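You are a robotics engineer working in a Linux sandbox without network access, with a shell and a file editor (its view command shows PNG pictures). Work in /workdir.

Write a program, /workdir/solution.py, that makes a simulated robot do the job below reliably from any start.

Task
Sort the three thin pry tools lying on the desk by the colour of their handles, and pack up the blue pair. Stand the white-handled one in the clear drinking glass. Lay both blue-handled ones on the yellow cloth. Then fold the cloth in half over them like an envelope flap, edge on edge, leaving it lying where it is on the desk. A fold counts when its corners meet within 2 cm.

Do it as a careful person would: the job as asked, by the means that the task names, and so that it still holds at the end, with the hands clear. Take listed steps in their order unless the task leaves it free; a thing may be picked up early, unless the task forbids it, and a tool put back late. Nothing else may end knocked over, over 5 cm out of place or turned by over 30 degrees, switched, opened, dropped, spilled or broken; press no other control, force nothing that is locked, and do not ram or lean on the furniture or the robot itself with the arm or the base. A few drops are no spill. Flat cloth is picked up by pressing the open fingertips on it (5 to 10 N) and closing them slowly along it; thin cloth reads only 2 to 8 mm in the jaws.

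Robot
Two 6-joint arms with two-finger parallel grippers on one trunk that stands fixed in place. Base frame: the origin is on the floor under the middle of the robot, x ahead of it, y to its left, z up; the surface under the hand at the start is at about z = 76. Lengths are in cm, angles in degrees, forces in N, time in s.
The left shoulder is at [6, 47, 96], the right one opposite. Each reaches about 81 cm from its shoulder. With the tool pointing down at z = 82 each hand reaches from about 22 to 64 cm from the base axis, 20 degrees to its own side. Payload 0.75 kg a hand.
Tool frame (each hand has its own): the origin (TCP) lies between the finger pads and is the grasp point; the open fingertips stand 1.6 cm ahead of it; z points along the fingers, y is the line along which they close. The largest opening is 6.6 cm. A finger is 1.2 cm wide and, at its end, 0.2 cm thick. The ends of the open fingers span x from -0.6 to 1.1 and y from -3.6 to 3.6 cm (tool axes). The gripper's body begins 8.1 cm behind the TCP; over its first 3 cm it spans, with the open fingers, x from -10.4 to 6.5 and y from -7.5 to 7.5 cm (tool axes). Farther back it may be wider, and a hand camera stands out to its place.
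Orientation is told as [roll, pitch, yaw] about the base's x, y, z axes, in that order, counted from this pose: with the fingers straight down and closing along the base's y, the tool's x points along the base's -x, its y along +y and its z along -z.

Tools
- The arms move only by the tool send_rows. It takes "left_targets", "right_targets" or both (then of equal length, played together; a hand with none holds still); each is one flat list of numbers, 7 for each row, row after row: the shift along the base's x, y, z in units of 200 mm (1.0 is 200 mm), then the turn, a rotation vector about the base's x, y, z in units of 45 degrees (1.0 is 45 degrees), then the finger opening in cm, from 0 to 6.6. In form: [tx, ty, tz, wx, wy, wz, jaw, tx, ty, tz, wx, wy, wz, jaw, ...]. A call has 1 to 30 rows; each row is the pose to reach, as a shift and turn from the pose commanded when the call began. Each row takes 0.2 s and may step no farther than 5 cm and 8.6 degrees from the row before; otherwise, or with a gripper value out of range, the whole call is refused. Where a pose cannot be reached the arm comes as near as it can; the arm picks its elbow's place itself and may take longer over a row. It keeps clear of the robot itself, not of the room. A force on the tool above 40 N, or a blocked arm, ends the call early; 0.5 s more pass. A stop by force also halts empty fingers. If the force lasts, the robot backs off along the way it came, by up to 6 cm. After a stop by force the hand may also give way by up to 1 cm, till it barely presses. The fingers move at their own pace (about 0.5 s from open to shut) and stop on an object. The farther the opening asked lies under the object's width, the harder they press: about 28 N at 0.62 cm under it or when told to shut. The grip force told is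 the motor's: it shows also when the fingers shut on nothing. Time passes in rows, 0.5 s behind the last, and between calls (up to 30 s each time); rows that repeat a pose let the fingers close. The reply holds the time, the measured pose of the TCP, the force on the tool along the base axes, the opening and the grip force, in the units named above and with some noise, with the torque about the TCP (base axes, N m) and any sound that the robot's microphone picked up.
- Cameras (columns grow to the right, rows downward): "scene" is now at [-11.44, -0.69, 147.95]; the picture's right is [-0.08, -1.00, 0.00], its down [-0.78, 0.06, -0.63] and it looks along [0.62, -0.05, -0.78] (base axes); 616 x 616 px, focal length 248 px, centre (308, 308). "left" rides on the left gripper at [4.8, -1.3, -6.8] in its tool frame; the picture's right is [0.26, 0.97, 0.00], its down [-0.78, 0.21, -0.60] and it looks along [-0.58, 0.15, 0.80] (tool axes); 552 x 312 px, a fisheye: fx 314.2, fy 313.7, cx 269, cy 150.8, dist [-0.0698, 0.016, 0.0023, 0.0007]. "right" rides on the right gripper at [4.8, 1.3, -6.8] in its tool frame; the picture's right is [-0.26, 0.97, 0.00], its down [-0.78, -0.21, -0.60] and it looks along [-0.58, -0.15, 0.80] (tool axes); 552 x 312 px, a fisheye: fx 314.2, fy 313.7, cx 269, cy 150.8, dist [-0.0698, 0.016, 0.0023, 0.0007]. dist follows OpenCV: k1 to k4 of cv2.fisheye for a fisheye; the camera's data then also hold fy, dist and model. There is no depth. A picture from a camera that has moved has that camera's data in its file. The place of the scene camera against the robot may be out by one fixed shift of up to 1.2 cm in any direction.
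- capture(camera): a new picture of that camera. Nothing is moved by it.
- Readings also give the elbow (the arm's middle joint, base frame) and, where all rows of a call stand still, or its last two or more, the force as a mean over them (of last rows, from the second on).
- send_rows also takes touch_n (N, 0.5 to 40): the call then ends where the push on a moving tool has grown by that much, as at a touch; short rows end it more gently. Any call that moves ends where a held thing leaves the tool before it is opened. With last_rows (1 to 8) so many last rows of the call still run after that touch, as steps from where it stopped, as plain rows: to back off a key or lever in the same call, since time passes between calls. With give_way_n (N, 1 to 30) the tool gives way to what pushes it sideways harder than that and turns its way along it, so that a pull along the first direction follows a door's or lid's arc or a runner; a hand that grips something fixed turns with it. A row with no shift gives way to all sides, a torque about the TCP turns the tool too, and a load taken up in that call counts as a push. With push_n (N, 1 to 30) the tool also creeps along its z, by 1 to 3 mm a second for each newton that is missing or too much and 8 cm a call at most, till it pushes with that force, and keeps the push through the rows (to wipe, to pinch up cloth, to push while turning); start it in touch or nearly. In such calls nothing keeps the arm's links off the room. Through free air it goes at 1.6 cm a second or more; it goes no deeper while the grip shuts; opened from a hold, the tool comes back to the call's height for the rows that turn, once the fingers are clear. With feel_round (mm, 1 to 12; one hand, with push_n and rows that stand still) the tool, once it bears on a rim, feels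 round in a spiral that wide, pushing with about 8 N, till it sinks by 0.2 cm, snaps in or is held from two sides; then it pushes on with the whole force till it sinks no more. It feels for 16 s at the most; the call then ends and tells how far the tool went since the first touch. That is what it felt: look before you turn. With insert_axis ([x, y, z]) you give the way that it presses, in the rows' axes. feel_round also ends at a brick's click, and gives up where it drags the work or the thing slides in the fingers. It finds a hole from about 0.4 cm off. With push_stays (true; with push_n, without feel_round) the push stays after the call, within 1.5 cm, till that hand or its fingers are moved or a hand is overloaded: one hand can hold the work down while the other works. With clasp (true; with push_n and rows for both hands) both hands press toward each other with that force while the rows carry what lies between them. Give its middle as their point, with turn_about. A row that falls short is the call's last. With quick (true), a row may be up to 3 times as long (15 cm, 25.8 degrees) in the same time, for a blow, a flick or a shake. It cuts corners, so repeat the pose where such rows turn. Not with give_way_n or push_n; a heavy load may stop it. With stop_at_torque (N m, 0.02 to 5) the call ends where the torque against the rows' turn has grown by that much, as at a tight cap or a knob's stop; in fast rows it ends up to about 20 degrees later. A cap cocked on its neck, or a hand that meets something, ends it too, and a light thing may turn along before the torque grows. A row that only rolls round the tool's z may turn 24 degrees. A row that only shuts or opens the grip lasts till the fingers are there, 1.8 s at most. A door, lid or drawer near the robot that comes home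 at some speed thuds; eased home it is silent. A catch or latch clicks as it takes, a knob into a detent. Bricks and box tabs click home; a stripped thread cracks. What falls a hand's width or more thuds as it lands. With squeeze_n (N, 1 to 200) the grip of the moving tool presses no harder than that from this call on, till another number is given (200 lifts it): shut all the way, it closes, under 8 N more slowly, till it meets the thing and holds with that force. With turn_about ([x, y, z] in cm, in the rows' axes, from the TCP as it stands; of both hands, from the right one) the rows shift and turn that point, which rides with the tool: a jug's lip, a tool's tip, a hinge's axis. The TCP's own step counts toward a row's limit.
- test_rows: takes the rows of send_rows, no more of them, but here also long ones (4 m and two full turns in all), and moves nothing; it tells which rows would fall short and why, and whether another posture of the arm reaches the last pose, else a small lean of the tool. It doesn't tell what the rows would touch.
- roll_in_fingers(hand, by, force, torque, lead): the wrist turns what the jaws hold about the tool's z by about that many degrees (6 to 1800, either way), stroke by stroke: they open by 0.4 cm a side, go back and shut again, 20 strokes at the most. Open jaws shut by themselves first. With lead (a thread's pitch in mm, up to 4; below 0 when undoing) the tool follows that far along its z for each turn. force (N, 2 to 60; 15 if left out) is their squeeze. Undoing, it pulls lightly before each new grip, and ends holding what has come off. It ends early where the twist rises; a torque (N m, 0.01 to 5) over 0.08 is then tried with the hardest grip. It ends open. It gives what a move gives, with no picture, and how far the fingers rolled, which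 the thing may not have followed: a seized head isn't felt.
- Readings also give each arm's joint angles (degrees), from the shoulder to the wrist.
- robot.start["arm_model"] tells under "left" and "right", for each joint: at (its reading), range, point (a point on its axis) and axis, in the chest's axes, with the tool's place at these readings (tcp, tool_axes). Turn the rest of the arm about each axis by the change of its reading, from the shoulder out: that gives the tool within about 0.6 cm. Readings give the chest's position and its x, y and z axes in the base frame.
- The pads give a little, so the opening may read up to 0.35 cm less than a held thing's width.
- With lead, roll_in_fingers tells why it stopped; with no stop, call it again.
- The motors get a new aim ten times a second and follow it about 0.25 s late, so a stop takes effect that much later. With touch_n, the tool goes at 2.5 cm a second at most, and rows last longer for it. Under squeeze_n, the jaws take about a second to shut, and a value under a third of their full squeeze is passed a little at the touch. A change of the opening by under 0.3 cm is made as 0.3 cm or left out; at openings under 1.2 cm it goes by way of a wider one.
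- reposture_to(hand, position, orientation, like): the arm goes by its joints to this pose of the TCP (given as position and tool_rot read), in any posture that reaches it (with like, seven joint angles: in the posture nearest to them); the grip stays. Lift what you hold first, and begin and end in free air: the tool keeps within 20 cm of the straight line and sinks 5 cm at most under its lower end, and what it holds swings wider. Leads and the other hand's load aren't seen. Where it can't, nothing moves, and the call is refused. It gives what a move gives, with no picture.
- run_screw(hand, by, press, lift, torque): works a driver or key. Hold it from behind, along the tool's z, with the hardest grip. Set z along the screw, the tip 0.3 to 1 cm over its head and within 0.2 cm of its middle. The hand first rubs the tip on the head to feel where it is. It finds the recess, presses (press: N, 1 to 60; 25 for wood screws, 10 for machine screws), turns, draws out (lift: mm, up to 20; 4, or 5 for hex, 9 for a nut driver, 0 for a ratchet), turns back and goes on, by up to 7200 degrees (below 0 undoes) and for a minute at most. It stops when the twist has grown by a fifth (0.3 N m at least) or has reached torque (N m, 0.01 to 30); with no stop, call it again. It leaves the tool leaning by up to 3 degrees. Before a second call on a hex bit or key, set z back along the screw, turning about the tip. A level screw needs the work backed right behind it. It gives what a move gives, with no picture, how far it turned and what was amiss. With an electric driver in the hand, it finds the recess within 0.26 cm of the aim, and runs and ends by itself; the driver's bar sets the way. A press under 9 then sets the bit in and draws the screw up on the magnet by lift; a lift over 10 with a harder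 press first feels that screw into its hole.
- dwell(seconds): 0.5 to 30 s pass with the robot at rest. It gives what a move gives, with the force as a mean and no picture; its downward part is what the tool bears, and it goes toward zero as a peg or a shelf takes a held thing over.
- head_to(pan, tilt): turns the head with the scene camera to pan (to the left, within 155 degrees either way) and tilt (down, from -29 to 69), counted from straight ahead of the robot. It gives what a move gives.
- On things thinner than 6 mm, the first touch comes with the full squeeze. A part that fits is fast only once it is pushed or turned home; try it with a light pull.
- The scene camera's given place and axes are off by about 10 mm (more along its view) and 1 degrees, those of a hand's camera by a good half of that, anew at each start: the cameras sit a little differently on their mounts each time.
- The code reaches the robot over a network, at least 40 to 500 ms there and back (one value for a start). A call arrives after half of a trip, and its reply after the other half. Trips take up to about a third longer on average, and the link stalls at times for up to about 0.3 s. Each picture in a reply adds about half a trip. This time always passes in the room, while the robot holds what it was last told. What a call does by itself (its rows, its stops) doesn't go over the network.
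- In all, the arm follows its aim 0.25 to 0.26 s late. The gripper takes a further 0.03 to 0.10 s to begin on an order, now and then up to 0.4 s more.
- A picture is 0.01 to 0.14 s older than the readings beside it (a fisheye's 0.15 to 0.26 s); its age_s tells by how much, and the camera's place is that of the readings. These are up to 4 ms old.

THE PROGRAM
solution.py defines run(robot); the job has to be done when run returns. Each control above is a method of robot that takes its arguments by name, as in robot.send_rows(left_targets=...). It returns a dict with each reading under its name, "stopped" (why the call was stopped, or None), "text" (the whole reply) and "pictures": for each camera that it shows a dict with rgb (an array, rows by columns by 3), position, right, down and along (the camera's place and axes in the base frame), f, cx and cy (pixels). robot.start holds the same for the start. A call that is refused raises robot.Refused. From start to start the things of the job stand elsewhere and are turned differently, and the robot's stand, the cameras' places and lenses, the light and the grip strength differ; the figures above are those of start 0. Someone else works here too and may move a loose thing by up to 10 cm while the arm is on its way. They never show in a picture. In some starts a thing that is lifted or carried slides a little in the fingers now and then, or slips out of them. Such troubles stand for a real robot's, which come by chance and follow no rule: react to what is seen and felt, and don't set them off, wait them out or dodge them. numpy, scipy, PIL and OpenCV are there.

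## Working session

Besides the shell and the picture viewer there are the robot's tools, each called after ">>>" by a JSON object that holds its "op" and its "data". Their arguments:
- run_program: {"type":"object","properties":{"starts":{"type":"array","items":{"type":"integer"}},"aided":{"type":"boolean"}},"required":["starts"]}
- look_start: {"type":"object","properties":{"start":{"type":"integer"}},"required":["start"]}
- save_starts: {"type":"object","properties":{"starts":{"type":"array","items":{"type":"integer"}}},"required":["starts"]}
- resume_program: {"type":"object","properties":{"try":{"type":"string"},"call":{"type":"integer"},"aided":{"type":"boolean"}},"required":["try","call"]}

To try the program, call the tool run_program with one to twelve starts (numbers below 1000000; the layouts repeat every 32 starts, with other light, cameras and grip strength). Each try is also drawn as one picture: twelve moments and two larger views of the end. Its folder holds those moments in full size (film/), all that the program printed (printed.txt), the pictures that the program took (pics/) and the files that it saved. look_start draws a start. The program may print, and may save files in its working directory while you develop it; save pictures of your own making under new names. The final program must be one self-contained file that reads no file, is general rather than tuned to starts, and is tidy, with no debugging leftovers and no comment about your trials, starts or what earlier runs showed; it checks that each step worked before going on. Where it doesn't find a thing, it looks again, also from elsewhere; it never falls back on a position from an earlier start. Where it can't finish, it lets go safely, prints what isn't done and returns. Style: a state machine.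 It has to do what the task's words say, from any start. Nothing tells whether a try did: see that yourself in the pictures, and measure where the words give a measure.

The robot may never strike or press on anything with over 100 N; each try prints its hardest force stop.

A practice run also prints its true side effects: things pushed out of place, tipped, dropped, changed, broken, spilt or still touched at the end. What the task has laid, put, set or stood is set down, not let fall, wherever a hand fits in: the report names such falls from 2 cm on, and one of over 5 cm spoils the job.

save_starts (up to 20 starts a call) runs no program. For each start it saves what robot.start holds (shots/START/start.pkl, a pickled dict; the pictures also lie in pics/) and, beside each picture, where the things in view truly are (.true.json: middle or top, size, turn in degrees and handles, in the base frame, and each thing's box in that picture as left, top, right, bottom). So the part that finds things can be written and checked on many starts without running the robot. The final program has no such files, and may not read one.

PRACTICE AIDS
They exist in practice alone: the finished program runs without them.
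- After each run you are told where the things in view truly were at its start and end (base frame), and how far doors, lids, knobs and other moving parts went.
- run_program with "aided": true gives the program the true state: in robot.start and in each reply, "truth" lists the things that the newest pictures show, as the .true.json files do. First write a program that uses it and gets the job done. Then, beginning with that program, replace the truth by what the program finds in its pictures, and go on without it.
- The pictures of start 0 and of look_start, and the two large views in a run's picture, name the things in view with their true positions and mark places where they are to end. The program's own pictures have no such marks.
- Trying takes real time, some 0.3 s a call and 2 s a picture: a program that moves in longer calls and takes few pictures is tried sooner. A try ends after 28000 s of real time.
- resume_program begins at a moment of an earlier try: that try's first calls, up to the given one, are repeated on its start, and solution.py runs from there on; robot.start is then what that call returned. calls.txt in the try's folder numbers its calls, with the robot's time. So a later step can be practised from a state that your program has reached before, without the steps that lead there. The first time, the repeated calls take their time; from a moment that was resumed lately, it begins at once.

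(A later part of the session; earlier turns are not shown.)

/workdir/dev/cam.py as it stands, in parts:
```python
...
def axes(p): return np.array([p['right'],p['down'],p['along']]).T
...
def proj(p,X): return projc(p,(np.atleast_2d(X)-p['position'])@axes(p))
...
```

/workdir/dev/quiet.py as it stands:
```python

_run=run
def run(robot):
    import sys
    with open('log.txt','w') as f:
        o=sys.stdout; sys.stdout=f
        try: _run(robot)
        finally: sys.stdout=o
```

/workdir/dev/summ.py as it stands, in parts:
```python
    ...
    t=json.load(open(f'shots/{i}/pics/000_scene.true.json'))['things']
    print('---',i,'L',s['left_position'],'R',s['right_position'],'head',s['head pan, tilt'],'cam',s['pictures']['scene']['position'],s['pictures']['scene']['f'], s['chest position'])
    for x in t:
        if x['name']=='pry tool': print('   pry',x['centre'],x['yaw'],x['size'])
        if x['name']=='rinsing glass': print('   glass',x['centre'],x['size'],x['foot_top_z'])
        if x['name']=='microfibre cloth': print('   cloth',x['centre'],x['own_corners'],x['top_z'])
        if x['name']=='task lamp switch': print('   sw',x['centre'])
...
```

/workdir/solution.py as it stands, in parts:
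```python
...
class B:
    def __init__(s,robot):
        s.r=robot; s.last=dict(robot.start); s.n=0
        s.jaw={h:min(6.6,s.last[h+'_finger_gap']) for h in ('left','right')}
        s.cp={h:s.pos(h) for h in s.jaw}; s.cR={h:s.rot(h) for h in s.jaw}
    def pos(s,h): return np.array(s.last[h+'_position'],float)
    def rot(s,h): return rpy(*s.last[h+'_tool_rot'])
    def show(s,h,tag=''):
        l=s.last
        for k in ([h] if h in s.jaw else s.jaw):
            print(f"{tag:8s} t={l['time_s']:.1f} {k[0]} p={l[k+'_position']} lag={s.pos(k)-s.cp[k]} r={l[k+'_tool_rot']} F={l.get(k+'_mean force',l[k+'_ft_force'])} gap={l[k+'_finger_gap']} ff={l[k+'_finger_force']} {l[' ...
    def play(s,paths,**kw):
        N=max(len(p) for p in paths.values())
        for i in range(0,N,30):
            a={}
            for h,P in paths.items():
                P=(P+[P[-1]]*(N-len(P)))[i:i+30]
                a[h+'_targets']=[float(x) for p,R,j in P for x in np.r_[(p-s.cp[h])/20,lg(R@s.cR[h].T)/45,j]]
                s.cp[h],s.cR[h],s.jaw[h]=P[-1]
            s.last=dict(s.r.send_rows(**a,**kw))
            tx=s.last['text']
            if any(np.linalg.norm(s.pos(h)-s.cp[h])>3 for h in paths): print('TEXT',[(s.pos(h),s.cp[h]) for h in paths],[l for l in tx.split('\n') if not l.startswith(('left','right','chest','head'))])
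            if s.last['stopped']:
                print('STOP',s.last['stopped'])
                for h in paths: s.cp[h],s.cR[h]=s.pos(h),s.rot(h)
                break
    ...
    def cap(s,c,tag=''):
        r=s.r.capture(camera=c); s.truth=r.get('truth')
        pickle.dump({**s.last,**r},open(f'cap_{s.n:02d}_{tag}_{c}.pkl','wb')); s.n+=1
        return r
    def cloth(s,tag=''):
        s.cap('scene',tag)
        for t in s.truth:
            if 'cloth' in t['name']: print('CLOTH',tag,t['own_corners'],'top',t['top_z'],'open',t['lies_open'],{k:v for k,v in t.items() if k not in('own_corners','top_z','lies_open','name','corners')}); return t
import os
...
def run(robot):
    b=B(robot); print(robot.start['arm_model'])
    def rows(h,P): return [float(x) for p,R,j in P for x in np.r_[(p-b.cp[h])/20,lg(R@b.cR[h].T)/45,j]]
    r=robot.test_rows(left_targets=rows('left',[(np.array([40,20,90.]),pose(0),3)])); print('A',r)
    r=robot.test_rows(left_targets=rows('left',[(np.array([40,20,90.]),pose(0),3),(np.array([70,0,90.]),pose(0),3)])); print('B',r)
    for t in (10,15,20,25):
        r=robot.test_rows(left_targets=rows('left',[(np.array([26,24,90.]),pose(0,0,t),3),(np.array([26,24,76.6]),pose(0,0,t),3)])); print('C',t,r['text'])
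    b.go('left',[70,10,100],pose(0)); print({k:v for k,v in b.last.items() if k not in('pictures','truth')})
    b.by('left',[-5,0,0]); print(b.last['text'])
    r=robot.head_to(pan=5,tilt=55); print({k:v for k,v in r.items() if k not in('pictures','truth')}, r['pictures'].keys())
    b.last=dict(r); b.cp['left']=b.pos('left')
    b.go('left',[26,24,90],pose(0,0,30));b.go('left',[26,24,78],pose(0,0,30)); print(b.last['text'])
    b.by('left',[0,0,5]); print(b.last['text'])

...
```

View /workdir/dev/a.png

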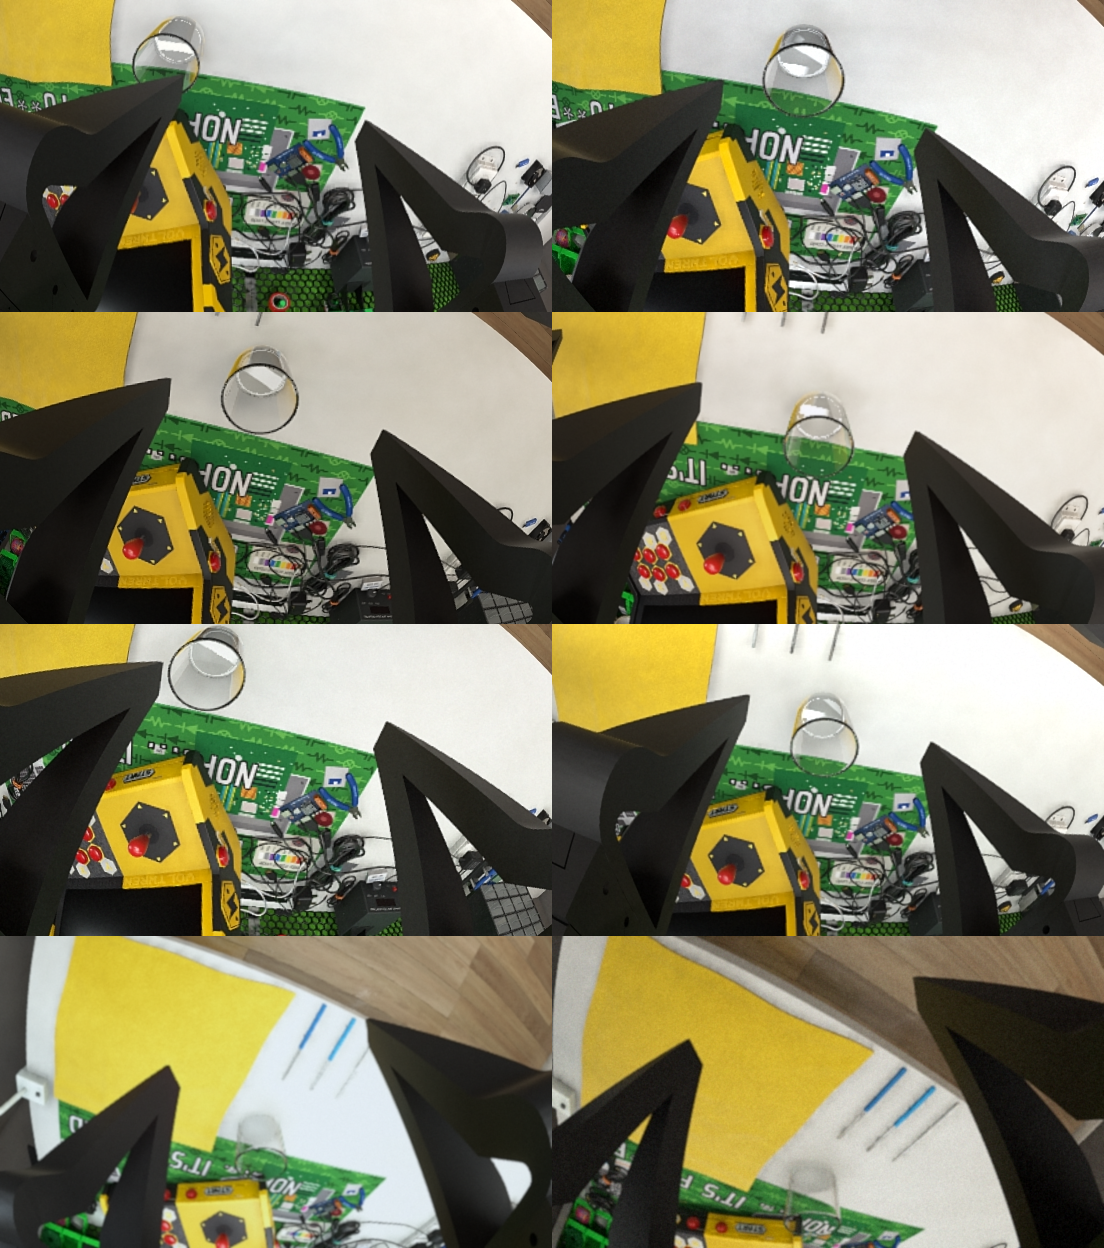

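```bash
cd /workdir
cat > dev/m.py <<'EOF'
import cv2
import numpy as np
from scipy import ndimage, optimize
from scipy.spatial.transform import Rotation


# ---------------------------------------------------------------- geometry

DOWN = np.diag([-1.0, 1.0, -1.0])       # tool axes with the fingers straight down
FINGERTIP = np.array([0.0, 0.0, 1.6])   # between the fingertips, in the tool frame
HAND_LENGTH = 21.6                      # from the wrist to the fingertips
REACH = 58.0                            # from the shoulder to the wrist, arm not stretched
OPEN = 6.6

# A pose is one vector: fingertips x, y, z; yaw; lean of the fingers toward x and y; jaw.
XY, XYZ, Z, YAW, LEAN, JAW = slice(0, 2), slice(0, 3), 2, 3, slice(4, 6), 6


def heading(degrees):
    return np.array([np.cos(np.radians(degrees)), np.sin(np.radians(degrees))])


def bearing(vector):
    return np.degrees(np.arctan2(vector[1], vector[0]))


def wrap(degrees):
    return (degrees + 180.0) % 360.0 - 180.0


def length(vector):
    return float(np.linalg.norm(vector))


def pose(xy, z, yaw, lean=(0.0, 0.0), jaw=OPEN):
    return np.array([xy[0], xy[1], z, yaw, lean[0], lean[1], jaw], float)


def changed(q, xy=None, z=None, yaw=None, lean=None, jaw=None):
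    q = q.copy()
    for part, value in ((XY, xy), (Z, z), (YAW, yaw), (LEAN, lean), (JAW, jaw)):
        if value is not None:
            q[part] = value
    return q


def leaning(lean):
    return Rotation.from_rotvec([lean[1], -lean[0], 0.0], degrees=True).as_matrix()


def axes_of(q):
    return leaning(q[LEAN]) @ Rotation.from_euler("z", q[YAW], degrees=True).as_matrix() @ DOWN


def tcp_of(q):
    return q[XYZ] - axes_of(q) @ FINGERTIP


def turn_between(a, b):
    return Rotation.from_matrix(axes_of(b) @ axes_of(a).T).as_rotvec(degrees=True)


def glide(a, b, step=3.0, turn=7.0):
    """Evenly spaced poses after a, up to b."""
    rows = max(length(tcp_of(b) - tcp_of(a)) / step,
               (abs(b[YAW] - a[YAW]) + length(b[LEAN] - a[LEAN])) / turn, 1.0)
    return list(np.linspace(a, b, int(np.ceil(rows)) + 1)[1:])


# ---------------------------------------------------------------- arms

class Setback(Exception):
    """A step did not work; the job goes on from a new look."""


class Arm:
    def __init__(self, side, start):
        self.side = side
        self.shoulder = (np.array(start["chest position"])
                         + np.array(start["chest axes"]).T @ start["arm_model"][side]["point"][1])
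        self.holds = None
        self.aim = pose((0.0, 0.0), 0.0, 0.0)
        self.read(start)
        self.aim = changed(self.at, jaw=min(self.gap, OPEN))

    def read(self, reply):
        side = self.side
        self.tcp = np.array(reply[side + "_position"], float)
        self.axes = Rotation.from_euler("xyz", reply[side + "_tool_rot"], degrees=True).as_matrix() @ DOWN
        self.gap = reply[side + "_finger_gap"]
        self.force = np.array(reply.get(side + "_mean force", reply[side + "_ft_force"]), float)
        fingers = self.axes[:, 2]
        lean = np.degrees(np.arccos(np.clip(-fingers[2], -1, 1))) * heading(bearing(fingers))
        yaw = bearing((leaning(lean).T @ self.axes @ DOWN)[:, 0])
        tip = self.tcp + self.axes @ FINGERTIP
        self.at = pose(tip, tip[2], self.aim[YAW] + wrap(yaw - self.aim[YAW]), lean, self.aim[JAW])

    def wrist(self, q):
        return q[XYZ] - HAND_LENGTH * axes_of(q)[:, 2]

    def stretch(self, q):
        return length(self.wrist(q) - self.shoulder)

    def twist(self, q):
        """How far the pose turns the hand from the middle of the wrist's range."""
        return wrap(q[YAW] - bearing(self.wrist(q) - self.shoulder))

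    def unwound(self, q):
        """The same pose with its yaw counted the way the wrist can get there."""
        return changed(q, yaw=bearing(self.wrist(q) - self.shoulder) + self.twist(q))

    def rows(self, path):
        origin = tcp_of(self.aim)
        return [float(v) for q in path
                for v in (*(tcp_of(q) - origin) / 20.0, *turn_between(self.aim, q) / 45.0, q[JAW])]


class Rig:
    """Moves the arms and keeps track of what they were last told."""

    def __init__(self, robot):
        self.robot = robot
        self.arms = [Arm(side, robot.start) for side in ("left", "right")]

    def read(self, reply):
        for arm in self.arms:
            arm.read(reply)

    def can_follow(self, arm, path):
        picks = np.unique(np.linspace(0, len(path) - 1, 30).round().astype(int))
        try:
            reply = self.robot.test_rows(**{arm.side + "_targets": arm.rows([path[i] for i in picks])})
        except self.robot.Refused:
            return False
        return "fall short" not in reply["text"]

    def play(self, paths):
        """Plays one list of poses for each arm, all together."""
        count = max(len(path) for path in paths.values())
        paths = {arm: path + path[-1:] * (count - len(path)) for arm, path in paths.items()}
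        for first in range(0, count, 30):
            parts = {arm: path[first:first + 30] for arm, path in paths.items()}
            reply = self.robot.send_rows(**{arm.side + "_targets": arm.rows(part) for arm, part in parts.items()})
            for arm, part in parts.items():
                arm.aim = part[-1].copy()
            self.read(reply)
            trouble = reply["stopped"] or next((key for key in reply if "out of reach" in key), None)
            if trouble:
                for arm in parts:
                    arm.aim = arm.at.copy()
                raise Setback(trouble)

    def move(self, arm, *poses, step=3.0, rest=0):
        path = [arm.aim]
        for q in poses:
            path += glide(path[-1], q, step)
        self.play({arm: path[1:] + path[-1:] * rest})

    def shift(self, arm, by, step=3.0, rest=0):
        q = arm.aim.copy()
        q[XYZ] += by
        self.move(arm, q, step=step, rest=rest)

    def route(self, arm, q, height):
        """Up to the height, across, and down to the pose."""
        q = arm.unwound(q)
        stops = [changed(arm.aim, z=max(arm.aim[Z], height)), changed(q, z=max(q[Z], height)), q]
        path = [arm.aim]
        for stop in stops:
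            if length(stop - path[-1]) > 1e-6:
                path += glide(path[-1], stop)
        return path[1:] or [q]

    def travel(self, arm, q, height):
        self.play({arm: self.route(arm, q, height)})

    def settle(self, arm, goal, step=1.0):
        """Brings the fingertips to a point, making up for the arm's lag."""
        self.shift(arm, np.asarray(goal) - arm.at[XYZ], step)

    def press(self, arm, force, surface):
        """Lowers the hand in small steps until it bears on the surface; returns the height of the touch."""
        self.shift(arm, (0, 0, -0.3), rest=2)
        free_force, free_lag = arm.force[2], arm.at[Z] - arm.aim[Z]
        for _ in range(16):
            self.shift(arm, (0, 0, -0.3), rest=2)
            lag = arm.at[Z] - arm.aim[Z]
            if lag - free_lag < 0.08 or arm.at[Z] > surface + 1.2:
                free_force, free_lag = min(arm.force[2], free_force + 1.0), lag
            elif arm.force[2] - free_force > force - 1.5:
                return arm.at[Z]
        raise Setback("no touch where the desk should be")

    def grip(self, arm, jaws):
        """Goes through finger openings without moving the hand."""
        try:
            self.play({arm: [changed(arm.aim, jaw=jaw) for jaw in jaws]})
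        except Setback:
            self.play({arm: [changed(arm.aim, jaw=jaws[-1])] * 4})
EOF
cat > dev/g1.py <<'EOF'

import pickle, os
np.set_printoptions(precision=2, suppress=True, linewidth=200)
class G(Rig):
    n=0; prev=None
    def read(s,r):
        s.last=r; Rig.read(s,r)
    def cap(s,c,tag):
        r=s.robot.capture(camera=c); s.truth=r['truth']
        pickle.dump({**s.last,**r},open(f'cap_{s.n:02d}_{tag}_{c}.pkl','wb')); s.n+=1
        if c=='scene':
            now={(t['name'],tuple(t['centre'])) for t in s.truth if t['name'] in('pry tool','rinsing glass')}
            if s.prev is not None and now!=s.prev: print('   changed',tag,sorted(now-s.prev))
            s.prev=now
        return s.truth
    def show(s,a,tag): print(f"{tag:8s} t={s.last['time_s']:.0f} {a.side[0]} at={a.at[:6]} lag={(a.at-a.aim)[:3]} F={a.force} gap={a.gap} J={s.last[a.side+'_joint angles']}")
    def get(s,name,tag):
        return [t for t in s.cap('scene',tag) if t['name']==name]
def arc(arm,q1,H,bow=0,n=40):
    q0=arm.at.copy(); P=[]; d=(q1-q0)[XY]; side=np.array([d[1],-d[0]])/length(d)
    for k in range(1,n+1):
        u=k/n; v=1-abs(2*u-1)**1.5; q=q0+(q1-q0)*u; q[Z]+=H*v; q[XY]+=side*bow*v; P.append(q)
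    return P
def pinch(g,a,xy,yaw,lean,jaw=3.5):
    q=pose(xy,76.3,yaw,lean,jaw)
    g.travel(a,changed(q,z=85,jaw=OPEN),93); g.cap(a.side,'cornerhigh')
    g.move(a,changed(a.aim,z=78.3,jaw=jaw),step=1.5); g.cap(a.side,'cornerlow')
    g.settle(a,q[XYZ]+[0,0,1.0],0.5); g.press(a,7,76.3); g.show(a,'pressed'); g.cap(a.side,'pressed')
    g.grip(a,list(np.arange(jaw-0.4,1.19,-0.4))+[0,0,0,0]); g.show(a,'shut'); g.cap(a.side,'shut')
def pick(g,a,t,f,along,tag):
    c=np.array(t['centre'][:2]); d=t['yaw']+90; p=c+heading(d)*along
    g.travel(a,pose(p,88,d),90); g.cap(a.side,tag+'high')
    t=min(g.get('pry tool',tag),key=lambda u:length(np.array(u['centre'][:2])-c)); c=np.array(t['centre'][:2]); d=t['yaw']+90; p=c+heading(d)*along
    g.move(a,a.unwound(pose(p,80,d,jaw=3.5)),step=2); g.cap(a.side,tag+'low')
    t=min(g.get('pry tool',tag),key=lambda u:length(np.array(u['centre'][:2])-c)); c=np.array(t['centre'][:2]); p=c+heading(d)*along
    g.settle(a,np.r_[p,77.0]); z=g.press(a,3,76); g.show(a,'touch')
    g.grip(a,[2.5,1.5,0,0,0,0]); g.show(a,'shut'); g.shift(a,(0,0,5),1.5); g.show(a,'lifted'); g.cap(a.side,tag+'held')
    return z
def run(robot):
    g=G(robot); g.last=robot.start; L,R=g.arms
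    T=robot.start['truth']; cl=next(t for t in T if 'cloth' in t['name']); c=np.array(cl['own_corners'])[:,:2]
    f=bearing(c[2]+c[3]-c[0]-c[1]); ex,ey=heading(f),heading(f+90); turned=abs(f)>20; a=R if turned else L
    g.play({L:g.route(L,pose((25,40),103,0),100),R:g.route(R,pose((25,-38),103,0),100)})
    aim=np.r_[c[0]+12*ex,76]-robot.start['pictures']['scene']['position']
    g.read(robot.head_to(pan=bearing(aim),tilt=np.degrees(np.arctan2(-aim[2],length(aim[XY])))))
    tools=sorted(g.get('pry tool','parked'),key=lambda t:-ey@t['centre'][:2]); mid=np.array(tools[1]['centre'][:2])
    g.travel(a,pose(mid-6*ex,99,f),99); g.cap(a.side,'survey')
    g.travel(a,pose(mid+6*ex,97,f),97); g.cap(a.side,'survey')
    z=pick(g,a,tools[0],f,-4.0,'white')
    gl=np.array(g.get('rinsing glass','glass')[0]['centre'][:2]); az=bearing(gl-a.shoulder[XY])
    g.travel(a,pose(gl-3*heading(az),100,az,8*heading(az),0),95); g.cap(a.side,'glassheld')
    gl=np.array(g.get('rinsing glass','glass')[0]['centre'][:2])
    tip=np.array([-10.75,0,-0.35])
    for phi in f+np.array([90,75,60,45,30,15]):
        q=pose((0,0),0,phi+180,68*heading(phi),0); q[XYZ]=np.r_[gl-1.1*heading(phi),77.6]-axes_of(q)@tip; q=a.unwound(q)
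        up=changed(q,z=q[Z]+11); path=g.route(a,up,up[Z])
        if a.stretch(q)<56 and g.can_follow(a,path+glide(up,q)): break
    print('phi',phi-f,a.stretch(q)); g.play({a:path}); g.show(a,'over'); g.cap(a.side,'over'); g.cap('scene','over')
    g.shift(a,np.r_[(q-a.at)[XY],-4],1.5); g.settle(a,q[XYZ]+[0,0,3]); g.settle(a,q[XYZ],0.6); g.show(a,'in'); g.cap(a.side,'in'); print([t for t in g.get('pry tool','in') if t['tilt']<80])
    g.grip(a,[1.3,1.6,2,2.5,3.5,3.5]); g.cap(a.side,'letgo')
    g.shift(a,-axes_of(a.aim)[:,2]*4+[0,0,2],1.5); g.move(a,changed(a.aim,z=99,jaw=OPEN))
    g.travel(a,pose(gl-8*heading(az),97,az),97); g.cap(a.side,'stood'); print([t for t in g.get('pry tool','stood') if t['tilt']<80])
    for i,t in enumerate(tools[1:]):
        z=pick(g,a,t,f,-2.5,'blue')
        c=np.array(g.get('microfibre cloth','blue')[0]['own_corners'])[:,:2]
        for s in np.arange(13.5,5,-0.5):
            q=pose(c[0]+(9.5-3*i)*ex-s*ey,z+0.4,f-90,jaw=0)
            if a.stretch(q)<57: break
        g.travel(a,changed(q,z=79),80.5); g.settle(a,q[XYZ]+[0,0,1]); g.press(a,3,76.4); g.show(a,'laid')
        g.grip(a,[1.3,1.6,2,2]); g.shift(a,(0,0,5),1.5); g.move(a,changed(a.aim,z=90,jaw=OPEN)); g.cap(a.side,'laid')
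    def cloth(tag):
        c=np.array(g.get('microfibre cloth',tag)[0]['own_corners']); E=np.array([ex,ey])
        print('CLOTH',tag,c.tolist(),'ERR',E@(c[3]-c[0])[:2],E@(c[2]-c[1])[:2],round(length(c[3]-c[0]),1),round(length(c[2]-c[1]),1)); return c[:,:2]
    def land(ends,idx,offs,H,bow=0):
        P={h:arc(h,q,H,bow) for h,q in ends.items()}
        g.play({h:p[:20] for h,p in P.items()}); cloth('peak')
        g.play({h:p[20:36] for h,p in P.items()}); c=cloth('near')
        for h in ends: g.cap(h.side,'near')
        for it in range(2):
            g.play({h:glide(h.aim,changed(q,xy=c[idx[h]]+offs[h]+(h.aim-h.at)[XY]),0.7) for h,q in ends.items()}); c=cloth('there')
            for h in ends: g.cap(h.side,'there'); g.show(h,'there')
        g.play({h:list(np.linspace(h.aim,changed(h.aim,jaw=3),6)[1:]) for h in ends})
        g.play({h:glide(h.aim,changed(h.aim,xy=h.aim[XY]-2*ex,z=h.aim[Z]+8),1.5) for h in ends})
        g.play({h:glide(h.aim,changed(h.aim,z=88,jaw=OPEN),1.5) for h in ends})
        for h in ends: g.cap(h.side,'released')
    c=cloth('before'); jaw=3.5
    if not turned:
        gam=60; u=heading(gam); o=0.3+u*jaw/2; inner=0.3+u*jaw; y0=gam-90
        pinch(g,R,c[2]-o*[1,-1],-y0,5*heading(-y0))
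        t=next(t for t in range(40) if L.stretch(pose(c[3]-o,76.3,y0,t*heading(y0)))<57.8)
        pinch(g,L,c[3]-o,y0,t*heading(y0)); c=cloth('pinched')
        offs={R:np.array([3.0,3.0]),L:np.array([3.5,-3.0])}
        land({R:pose(c[1]+offs[R],78.3,-y0+85,(10,0),0),L:pose(c[0]+offs[L],78.3,y0-85,(10,0),0)},{R:1,L:0},offs,13)
        g.play({L:g.route(L,pose((25,40),103,0),100),R:g.route(R,pose((25,-38),103,0),100)})
    else:
        u=heading(45); o=0.3+u*jaw/2; y0=f-135
        pinch(g,R,c[2]-o[0]*ex+o[1]*ey,y0,(0,0)); c=cloth('pinched'); off=2.8*ex+1.0*ey
        land({R:pose(c[1]+off,78,R.aim[YAW]+120,(0,0),0)},{R:1},{R:off},12)
        g.travel(R,pose(c[2]-5*ex,100,f),100); c=cloth('first'); d=bearing(c[3]-c[2])-45
        pinch(g,R,c[3]-(0.42+jaw/2)*heading(d),d+90,(0,0)); c=cloth('pinched'); off=2.8*ex-1.5*ey
        land({R:pose(c[0]+off,78.5,f+15,10*ex,0)},{R:0},{R:off},10,-1)
        g.travel(R,pose(c[2]+20*ex,103,f),100)
    cloth('end'); print([(t['centre'],t['yaw'],t['tilt']) for t in g.truth if t['name']=='pry tool'])
EOF
cat dev/m.py dev/g1.py dev/quiet.py > solution.py; python3 -c "import solution"
```

```text
(no output)
```

>>> {"op": "run_program", "data": {"starts": [21,6,18], "aided": true}}

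```text
start 21: the program ran to its end; ended at 215 s after 145 calls; force stops 3, the hardest at 51 N; side effects: none; picture: runs/021_start21/film.png
truly, at the start (base frame, cm): pry tool middle [30.3, 24.0, 76.4], turned -90.0 degrees; beaker top [49.1, 15.3, 77.2], turned -165.0 degrees; pry tool middle [30.3, 19.0, 76.4], turned -90.0 degrees; microfibre cloth middle [40.3, -7.3, 76.3], its own corners [[23.8, 9.7, 76.3], [23.5, -22.7, 76.4], [55.8, -23.5, 76.5], [56.0, 8.7, 76.7]], 100% lying open; pry tool middle [30.3, 14.0, 76.4], turned -90.0 degrees; right desk area top [40.2, -7.2, 76.0], turned -90.0 degrees; coin button middle [67.9, 27.0, 87.5], slid to -0.0 (shut 0.0, open 0.3); rinsing glass middle [49.1, 15.3, 80.6], turned -165.0 degrees; task lamp switch middle [54.6, -26.2, 78.8], slid to 0.0 (shut 0.0, open 0.7); nippers handle middle [60.3, 46.7, 76.7], turned to -0.0 degrees (shut 0.0, open 14.0); joystick middle [66.9, 14.8, 89.3], turned to -0.0 degrees (shut 0.0, open -12.0); blue nippers middle [63.2, 45.8, 76.7], turned -129.0 degrees; circuit board middle [65.9, 39.8, 76.9], turned -38.0 degrees; screen link lead middle [78.6, 31.4, 98.8]; video plug middle [69.1, 42.5, 76.8], turned -38.0 degrees; board power plug middle [70.2, 40.9, 76.7], turned -38.0 degrees
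truly, at the end (base frame, cm): pry tool middle [50.2, 15.7, 82.6], turned -115.0 degrees; beaker top [49.1, 15.3, 77.2], turned -165.0 degrees; microfibre cloth middle [31.5, -6.8, 76.8], its own corners [[24.4, 10.0, 76.3], [24.0, -22.1, 76.5], [28.5, -22.4, 78.5], [29.3, 8.1, 79.5]], 46% lying open; right desk area top [40.2, -7.2, 76.0], turned -90.0 degrees; rinsing glass middle [49.1, 15.3, 80.6], turned -165.0 degrees; wall lamp button middle [63.0, -61.2, 98.2], slid to -0.0 (shut 0.0, open 0.3)
truly, parts that move: coin button slides from 0 (shut) to 3 (open) mm: -0 at the start, -0 to -0 on the way, -0 at the end; task lamp switch slides from 0 (shut) to 7 (open) mm: 0 at the start, 0 to 0 on the way, 0 at the end; nippers handle turns from 0 (shut) to 14 (open) degrees: -0 at the start, -0 to -0 on the way, -0 at the end; joystick turns from 0 (shut) to -12 (open) degrees: -0 at the start, -0 to -0 on the way, -0 at the end; start button slides from 0 (shut) to 3 (open) mm: -0 at the start, -0 to -0 on the way, -0 at the end; select button slides from 0 (shut) to 3 (open) mm: -0 at the start, -0 to -0 on the way, -0 at the end; arcade control panel turns from 0 (shut) to 75 (open) degrees: -0 at the start, -0 to -0 on the way, -0 at the end; b button slides from 0 (shut) to 3 (open) mm: -0 at the start, -0 to -0 on the way, -0 at the end

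start 6: the program ran to its end; ended at 182 s after 141 calls; force stops 0; side effects: none; picture: runs/021_start6/film.png
truly, at the start (base frame, cm): pry tool middle [30.3, 24.0, 76.4], turned -90.0 degrees; beaker top [48.2, 25.9, 77.2], turned 95.0 degrees; pry tool middle [30.3, 19.0, 76.4], turned -90.0 degrees; microfibre cloth middle [40.3, -7.3, 76.3], its own corners [[23.8, 9.7, 76.3], [23.5, -22.7, 76.4], [55.8, -23.5, 76.5], [56.0, 8.8, 76.7]], 100% lying open; pry tool middle [30.3, 14.0, 76.4], turned -90.0 degrees; right desk area top [40.2, -7.2, 76.0], turned -90.0 degrees; rinsing glass middle [48.2, 25.9, 80.6], turned 95.0 degrees; task lamp switch middle [54.6, -26.2, 78.8], slid to 0.0 (shut 0.0, open 0.7); start button middle [64.6, 7.4, 81.1], slid to -0.0 (shut 0.0, open 0.3); select button middle [67.5, 2.5, 81.1], slid to -0.0 (shut 0.0, open 0.3); joystick middle [66.9, 14.8, 89.3], turned to -0.0 degrees (shut 0.0, open -12.0); b button middle [72.7, 3.9, 85.8], slid to -0.0 (shut 0.0, open 0.3); coin button middle [67.9, 27.0, 87.5], slid to -0.0 (shut 0.0, open 0.3); arcade control panel middle [72.1, 8.9, 85.3], turned to -0.0 degrees (shut 0.0, open 75.0); a button middle [74.9, 0.8, 86.0], slid to -0.0 (shut 0.0, open 0.3); r button middle [76.2, -2.8, 85.6], slid to -0.0 (shut 0.0, open 0.3)
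truly, at the end (base frame, cm): pry tool middle [48.3, 27.2, 82.6], turned -174.0 degrees; beaker top [48.2, 25.9, 77.2], turned 95.0 degrees; microfibre cloth middle [31.7, -7.4, 76.8], its own corners [[24.2, 9.7, 76.3], [24.2, -22.3, 76.4], [29.2, -23.7, 78.8], [29.6, 6.5, 79.7]], 48% lying open; right desk area top [40.2, -7.2, 76.0], turned -90.0 degrees; rinsing glass middle [48.2, 25.9, 80.6], turned 95.0 degrees; wall lamp button middle [63.0, -61.1, 98.2], slid to -0.0 (shut 0.0, open 0.3)
truly, parts that move: task lamp switch slides from 0 (shut) to 7 (open) mm: 0 at the start, 0 to 0 on the way, 0 at the end; start button slides from 0 (shut) to 3 (open) mm: -0 at the start, -0 to -0 on the way, -0 at the end; select button slides from 0 (shut) to 3 (open) mm: -0 at the start, -0 to -0 on the way, -0 at the end; joystick turns from 0 (shut) to -12 (open) degrees: -0 at the start, -0 to -0 on the way, -0 at the end; b button slides from 0 (shut) to 3 (open) mm: -0 at the start, -0 to -0 on the way, -0 at the end; coin button slides from 0 (shut) to 3 (open) mm: -0 at the start, -0 to -0 on the way, -0 at the end; arcade control panel turns from 0 (shut) to 75 (open) degrees: -0 at the start, -0 to -0 on the way, -0 at the end; a button slides from 0 (shut) to 3 (open) mm: -0 at the start, -0 to -0 on the way, -0 at the end

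start 18: the program crashed; ended at 1 s after 1 calls; force stops 0; side effects: none; picture: runs/021_start18/film.png
truly, at the start (base frame, cm): pry tool middle [59.6, -32.7, 76.4], turned -135.0 degrees; beaker top [64.9, -49.8, 77.2], turned 30.0 degrees; pry tool middle [56.0, -36.2, 76.4], turned -135.0 degrees; microfibre cloth middle [44.5, -61.9, 76.3], its own corners [[44.8, -38.2, 76.3], [21.8, -61.0, 76.4], [44.1, -84.4, 76.5], [67.0, -61.7, 76.7]], 100% lying open; pry tool middle [52.5, -39.8, 76.4], turned -135.0 degrees; right desk area top [44.6, -61.8, 76.0], turned -135.0 degrees; rinsing glass middle [64.9, -49.8, 80.6], turned 30.0 degrees
truly, at the end (base frame, cm): pry tool middle [59.6, -32.7, 76.4], turned -135.0 degrees; beaker top [64.9, -49.8, 77.2], turned 30.0 degrees; pry tool middle [56.0, -36.2, 76.4], turned -135.0 degrees; microfibre cloth middle [44.5, -61.9, 76.3], its own corners [[44.8, -38.2, 76.3], [21.8, -61.0, 76.4], [44.1, -84.4, 76.5], [67.0, -61.7, 76.7]], 100% lying open; pry tool middle [52.5, -39.8, 76.4], turned -135.0 degrees; right desk area top [44.6, -61.8, 76.0], turned -135.0 degrees; rinsing glass middle [64.9, -49.8, 80.6], turned 30.0 degrees
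Traceback (most recent call last):
  File "solution.py", line 309, in run
    try: _run(robot)
         ~~~~^^^^^^^
  File "solution.py", line 242, in run
    g.play({L:g.route(L,pose((25,40),103,0),100),R:g.route(R,pose((25,-38),103,0),100)})
    ~~~~~~^^^^^^^^^^^^^^^^^^^^^^^^^^^^^^^^^^^^^^^^^^^^^^^^^^^^^^^^^^^^^^^^^^^^^^^^^^^^^^
  File "solution.py", line 151, in play
    raise Setback(trouble)
<run_path>.Setback: left hand out of reach, approached as far as the arm can
```

```bash
cd /workdir; cat runs/021_start21/log.txt | cut -c1-250; grep -n -i -e stop -e force runs/021_start21/calls.txt runs/021_start21/printed.txt| head; echo; grep -e CLOTH -e there -e phi -e name runs/021_start6/log.txt | cut -c1-250
```

```text
touch    t=21 l at=[26.44 23.89 76.05 -0.    1.   -0.4 ] lag=[0.14 0.1  1.08] F=[ 1.3   0.08 21.8 ] gap=3.51 J=[48.9, 17.0, 0.0, 130.7, -0.9, 31.4, 49.5]
shut     t=24 l at=[26.41 24.61 76.01 -0.3   0.7   0.5 ] lag=[-0.03 -0.18  0.04] F=[-2.51  4.87  2.2 ] gap=0.55 J=[48.2, 16.8, 0.0, 131.2, -1.5, 32.1, 49.1]
lifted   t=26 l at=[26.07 24.84 80.06 -0.2  -0.1   1.4 ] lag=[-0.38  0.05 -0.91] F=[ -1.7   4.3 -11.4] gap=0.55 J=[48.4, 9.7, 0.0, 130.1, -1.2, 41.3, 49.1]
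   changed glass [('pry tool', (29.9, 24.5, 80.4))]
   changed glass [('pry tool', (49.8, 13.9, 100.2))]
phi 45.0 53.14350373192818
over     t=37 l at=[  51.53   17.04   97.9  -136.01   46.66   47.3 ] lag=[ 0.07 -0.49 -0.54] F=[-14.   22.5  -1.9] gap=0.55 J=[54.3, 43.7, 0.0, 59.9, -64.8, 93.2, -75.1]
   changed over [('pry tool', (50.0, 16.3, 93.6))]
in       t=42 l at=[  51.45   17.72   87.95 -135.85   47.17   47.32] lag=[ 0.05 -0.48  0.43] F=[ 3.9 -5.6  6.8] gap=0.55 J=[54.0, 50.7, 0.0, 67.0, -65.4, 86.9, -62.1]
   changed in [('pry tool', (49.8, 17.0, 83.6))]
[{'name': 'pry tool', 'centre': [49.8, 17.0, 83.6], 'size': [0.7, 0.7, 13.5], 'yaw': 113.0, 'tilt': 20, 'foot_top_z': [77.1, 90.1]}]
   changed stood [('pry tool', (50.2, 15.7, 82.6))]
[{'name': 'pry tool', 'centre': [50.2, 15.7, 82.6], 'size': [0.7, 0.7, 13.5], 'yaw': -115.0, 'tilt': 38, 'foot_top_z': [77.0, 88.2]}]
touch    t=65 l at=[27.84 18.78 76.02  0.1   0.7  -0.8 ] lag=[ 0.2  -0.65  0.48] F=[-0.38 -1.08 11.51] gap=3.54 J=[52.3, 22.6, 0.0, 119.9, 0.0, 36.5, 52.4]
shut     t=69 l at=[27.89 19.82 75.97  0.2   0.3   0.4 ] lag=[0.05 0.05 0.  ] F=[-2.08  3.24 -0.05] gap=0.55 J=[51.4, 22.3, 0.0, 120.7, -0.8, 37.2, 52.2]
lifted   t=70 l at=[27.52 20.29 79.93  0.19 -0.71  1.8 ] lag=[-0.32  0.52 -1.04] F=[-2.3  3.1 -9.3] gap=0.55 J=[51.5, 16.4, 0.0, 119.7, -0.8, 45.8, 52.1]
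   changed blue [('pry tool', (30.0, 20.0, 80.3))]
laid     t=82 l at=[ 33.04  -3.47  76.22 -91.7   -0.6    0.02] lag=[0.25 0.06 0.12] F=[-4.67  9.1   5.45] gap=0.55 J=[61.6, 58.6, 0.0, 48.5, 0.5, 73.3, -30.3]
   changed blue [('pry tool', (32.6, -6.1, 76.8))]
touch    t=102 l at=[27.73 14.33 75.98 -0.2   0.3  -0.  ] lag=[0.28 0.01 0.75] F=[-3.43  4.76 15.33] gap=3.6 J=[56.5, 27.5, 0.0, 110.6, -0.3, 41.8, 56.4]
shut     t=105 l at=[27.74 15.24 75.97  0.8  -0.22  1.4 ] lag=[-0.    0.01  0.  ] F=[ 0.33 -0.08 -0.42] gap=0.55 J=[55.9, 27.3, 0.0, 111.0, -0.7, 43.0, 57.2]
lifted   t=107 l at=[27.53 15.73 79.81  0.88 -1.04  2.68] lag=[-0.21  0.51 -1.16] F=[-3.1  2.2 -9.8] gap=0.55 J=[55.8, 22.2, 0.0, 110.1, -0.7, 50.5, 57.0]
   changed blue [('pry tool', (30.2, 15.4, 80.3))]
laid     t=120 l at=[ 30.14  -3.95  76.15 -91.2   -1.     0.12] lag=[0.26 0.07 0.43] F=[-7.22 16.13  7.54] gap=0.55 J=[64.3, 56.4, 0.0, 52.8, 0.9, 71.4, -27.2]
   changed before [('pry tool', (29.7, -6.6, 76.8)), ('pry tool', (32.6, -6.0, 76.8))]
CLOTH before [[24.1, 10.3, 76.3], [23.3, -21.6, 76.4], [55.5, -23.6, 76.5], [56.2, 8.7, 76.7]] ERR [32.13 -0.7 ] [32.24 -1.1 ] 32.1 32.3
pressed  t=140 r at=[ 54.31 -21.75  76.54  30.03   3.81   3.01] lag=[0.24 0.29 1.22] F=[ 2.07  2.17 12.48] gap=3.51 J=[27.2, 47.4, 0.0, 70.1, 1.1, 57.8, -3.4]
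shut     t=144 r at=[ 54.32 -21.51  76.57  29.74   4.12   3.27] lag=[0.26 0.53 1.25] F=[ 1.74  2.63 13.5 ] gap=0.38 J=[27.4, 47.4, 0.0, 70.2, 1.2, 57.3, -3.0]
pressed  t=160 l at=[ 55.13   6.63  76.42 -29.7   13.82  -8.67] lag=[ 0.19 -0.26  1.09] F=[-11.2   10.19  12.2 ] gap=3.45 J=[40.2, 59.7, 0.0, 47.4, -2.7, 56.8, 11.6]
shut     t=168 l at=[ 54.8    5.82  76.47 -30.12  13.89  -9.74] lag=[-0.13 -1.07  1.13] F=[-4.24  0.28 10.38] gap=0.61 J=[40.7, 59.8, 0.0, 47.4, -2.0, 56.0, 11.4]
   changed pinched [('pry tool', (30.0, -6.9, 76.8)), ('pry tool', (33.0, -6.2, 76.8))]
CLOTH pinched [[25.2, 10.3, 76.3], [24.1, -22.1, 76.4], [54.7, -22.0, 76.3], [55.7, 5.6, 77.5]] ERR [30.62 -3.85] [30.59  0.95] 30.9 30.6
CLOTH peak [[25.0, 10.3, 76.3], [24.1, -22.1, 76.4], [41.2, -20.5, 88.9], [42.6, 5.2, 89.6]] ERR [17.74 -4.61] [17.05  2.08] 22.6 21.2
   changed near []
CLOTH near [[24.9, 10.3, 76.3], [24.1, -22.1, 76.4], [30.8, -19.1, 82.0], [31.5, 5.6, 82.4]] ERR [ 6.73 -4.51] [6.61 3.19] 10.1 9.2
   changed there []
CLOTH there [[24.6, 10.2, 76.3], [24.0, -22.1, 76.4], [27.6, -18.8, 78.6], [28.2, 5.7, 79.7]] ERR [ 3.72 -4.4 ] [3.51 3.4 ] 6.7 5.4
there    t=181 r at=[ 27.12 -19.    79.16 114.19   9.4    0.04] lag=[0.52 0.25 0.86] F=[1.8 1.  5.2] gap=0.35 J=[57.8, 15.4, 0.0, 124.4, -13.6, 36.0, -45.6]
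there    t=181 l at=[  28.39    7.14   78.93 -114.25    8.86   -0.03] lag=[ 0.28 -0.26  0.63] F=[ 2.8 -5.7  6.1] gap=0.32 J=[64.4, 30.9, 0.0, 97.0, -10.7, 48.7, -43.0]
CLOTH there [[24.4, 10.1, 76.3], [24.0, -22.1, 76.4], [27.4, -19.0, 78.5], [27.9, 5.6, 79.6]] ERR [ 3.62 -4.4 ] [3.31 3.19] 6.6 5.1
there    t=183 r at=[ 26.92 -19.22  78.98 114.3    9.24  -0.34] lag=[0.43 0.13 0.68] F=[3.1 4.6 4.1] gap=0.35 J=[58.0, 15.5, 0.0, 124.8, -13.7, 36.0, -45.5]
there    t=183 l at=[  28.15    7.13   78.82 -114.56    8.81    0.06] lag=[ 0.32 -0.33  0.52] F=[ 3.4 -6.2  5. ] gap=0.32 J=[64.7, 30.9, 0.0, 97.3, -10.7, 48.5, -43.0]
CLOTH end [[24.4, 10.0, 76.3], [24.0, -22.1, 76.5], [28.5, -22.4, 78.5], [29.3, 8.1, 79.5]] ERR [ 4.95 -1.76] [ 4.51 -0.17] 6.2 4.9
[([50.2, 15.7, 82.6], -115.0, 38)]

phi 75.0 52.76443939885538
[{'name': 'pry tool', 'centre': [48.0, 27.8, 83.4], 'size': [0.7, 0.7, 13.5], 'yaw': 147.0, 'tilt': 25, 'foot_top_z': [77.1, 89.7]}]
[{'name': 'pry tool', 'centre': [48.3, 27.2, 82.6], 'size': [0.7, 0.7, 13.5], 'yaw': -174.0, 'tilt': 38, 'foot_top_z': [77.0, 88.3]}]
CLOTH before [[24.0, 9.8, 76.3], [23.4, -21.8, 76.4], [55.7, -23.6, 76.5], [56.1, 8.8, 76.7]] ERR [32.12 -0.15] [32.34 -0.95] 32.1 32.4
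CLOTH pinched [[25.2, 10.1, 76.3], [24.3, -22.3, 76.4], [54.7, -21.6, 76.3], [56.0, 6.8, 77.0]] ERR [30.88 -2.49] [30.37  1.5 ] 31.0 30.4
CLOTH peak [[24.9, 10.0, 76.3], [24.2, -22.3, 76.4], [41.2, -20.7, 89.6], [42.0, 5.6, 89.5]] ERR [17.21 -3.95] [16.95  2.05] 22.0 21.6
CLOTH near [[24.9, 10.0, 76.3], [24.2, -22.3, 76.4], [30.7, -20.1, 82.3], [31.0, 5.9, 82.3]] ERR [ 6.21 -3.94] [6.44 2.37] 9.5 9.0
   changed there [('pry tool', (48.3, 27.2, 82.6))]
CLOTH there [[24.6, 9.9, 76.3], [24.1, -22.3, 76.4], [28.1, -20.2, 79.2], [28.1, 5.9, 79.4]] ERR [ 3.6  -3.91] [3.94 2.2 ] 6.2 5.3
there    t=168 r at=[ 27.23 -19.19  79.68 114.11   8.58   0.65] lag=[-0.04  0.35  1.38] F=[2.  5.8 4.7] gap=0.3 J=[56.9, 14.3, 0.0, 124.5, -11.7, 36.5, -48.2]
there    t=168 l at=[  28.49    6.86   78.95 -114.42    8.89   -0.73] lag=[-0.17 -0.11  0.65] F=[ 2.6 -7.7  5.8] gap=0.23 J=[64.3, 30.9, 0.0, 96.9, -10.4, 48.1, -43.4]
CLOTH there [[24.4, 9.9, 76.3], [24.1, -22.3, 76.4], [27.9, -20.2, 79.1], [27.6, 6.0, 79.2]] ERR [ 3.3  -3.81] [3.74 2.2 ] 5.8 5.1
there    t=170 r at=[ 27.1  -19.29  79.58 114.3    8.48   0.64] lag=[-0.04  0.36  1.28] F=[2.6 7.8 4.4] gap=0.3 J=[57.0, 14.3, 0.0, 124.8, -11.7, 36.3, -48.2]
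there    t=170 l at=[  28.07    6.89   78.74 -114.84    8.91   -0.48] lag=[-0.2  -0.12  0.44] F=[  3.6 -11.1   2.5] gap=0.23 J=[64.9, 31.0, 0.0, 97.3, -10.7, 48.0, -43.1]
CLOTH end [[24.2, 9.7, 76.3], [24.2, -22.3, 76.4], [29.2, -23.7, 78.8], [29.6, 6.5, 79.7]] ERR [ 5.48 -3.06] [ 5.04 -1.27] 7.1 5.7
```

View /workdir/runs/021_start21/film.png

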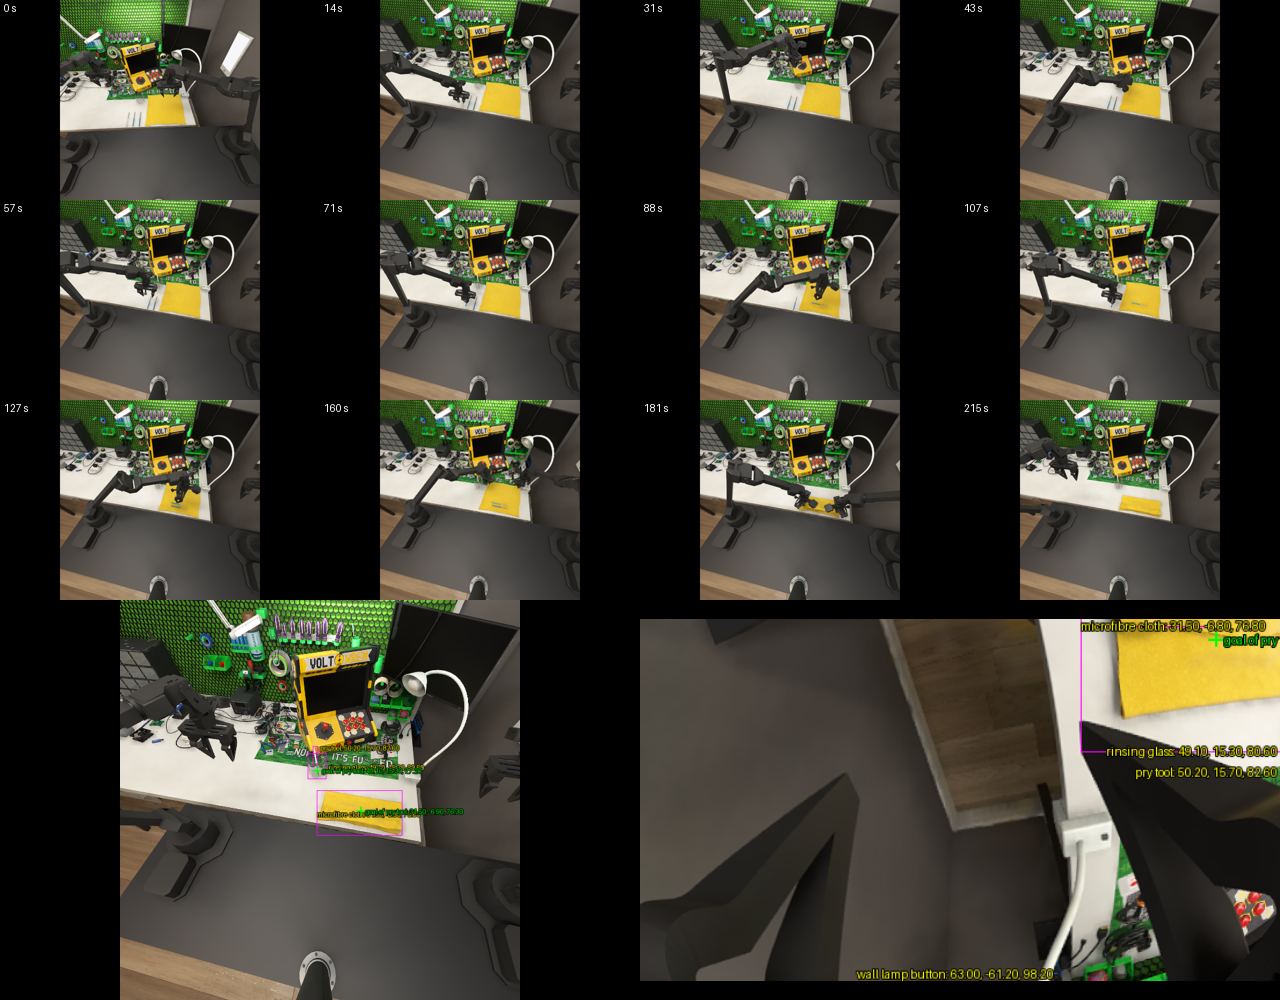

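```bash
cd /workdir; cat > dev/caps.py <<'EOF'
"montage of pickled captures: caps.py COLS SCALE files (scene pictures are cropped round the cloth)"
import sys,cv2,pickle,numpy as np,os
sys.path.insert(0,'/workdir/dev'); from cam import *
cols=int(sys.argv[1]); sc=float(sys.argv[2]); ims=[]; W,H=int(552*sc),int(312*sc)
for f in sys.argv[3:]:
    d=pickle.load(open(f,'rb')); cam,p=next(iter(d['pictures'].items())); im=np.ascontiguousarray(p['rgb'][...,::-1]); st=int(f.split('start')[1].split('/')[0])%32
    if cam=='scene':
        c=proj(p,[[42,-55,78]] if st in(11,18) else [[35,-2,78]])[0]; s=p['f']/248*(75 if st in(11,18) else 90)
        M=np.array([[W/(2*s),0,W/2-c[0]*W/(2*s)],[0,W/(2*s),H/2-c[1]*W/(2*s)]]); im=cv2.warpAffine(im,M,(W,H),flags=cv2.INTER_CUBIC)
    else: im=cv2.resize(im,(W,H),interpolation=cv2.INTER_AREA)
    cv2.putText(im,f.split('start')[1].split('/')[0]+':'+os.path.basename(f)[4:-4],(3,14),0,0.5,(0,0,255),1); ims.append(im)
while len(ims)%cols: ims.append(np.zeros_like(ims[0]))
cv2.imwrite('/workdir/dev/a.png',np.vstack([np.hstack(ims[i:i+cols]) for i in range(0,len(ims),cols)]))
EOF
ls runs/021_start6/*.pkl | sed 's/.*cap_//' | tr '\n' ' '; python3 dev/caps.py 3 0.9 $(ls runs/021_start6/cap_*.pkl | tail -21 | grep -v -e cornerhigh -e cornerlow)
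```

```text
00_parked_scene.pkl 01_survey_left.pkl 02_survey_left.pkl 03_whitehigh_left.pkl 04_white_scene.pkl 05_whitelow_left.pkl 06_white_scene.pkl 07_whiteheld_left.pkl 08_glass_scene.pkl 09_glassheld_left.pkl 10_glass_scene.pkl 11_over_left.pkl 12_over_scene.pkl 13_in_left.pkl 14_in_scene.pkl 15_letgo_left.pkl 16_stood_left.pkl 17_stood_scene.pkl 18_bluehigh_left.pkl 19_blue_scene.pkl 20_bluelow_left.pkl 21_blue_scene.pkl 22_blueheld_left.pkl 23_blue_scene.pkl 24_laid_left.pkl 25_bluehigh_left.pkl 26_blue_scene.pkl 27_bluelow_left.pkl 28_blue_scene.pkl 29_blueheld_left.pkl 30_blue_scene.pkl 31_laid_left.pkl 32_before_scene.pkl 33_cornerhigh_right.pkl 34_cornerlow_right.pkl 35_pressed_right.pkl 36_shut_right.pkl 37_cornerhigh_left.pkl 38_cornerlow_left.pkl 39_pressed_left.pkl 40_shut_left.pkl 41_pinched_scene.pkl 42_peak_scene.pkl 43_near_scene.pkl 44_near_right.pkl 45_near_left.pkl 46_there_scene.pkl 47_there_right.pkl 48_there_left.pkl 49_there_scene.pkl 50_there_right.pkl 51_there_left.pkl 52_released_right.pkl 53_released_left.pkl 54_end_scene.pkl 
```

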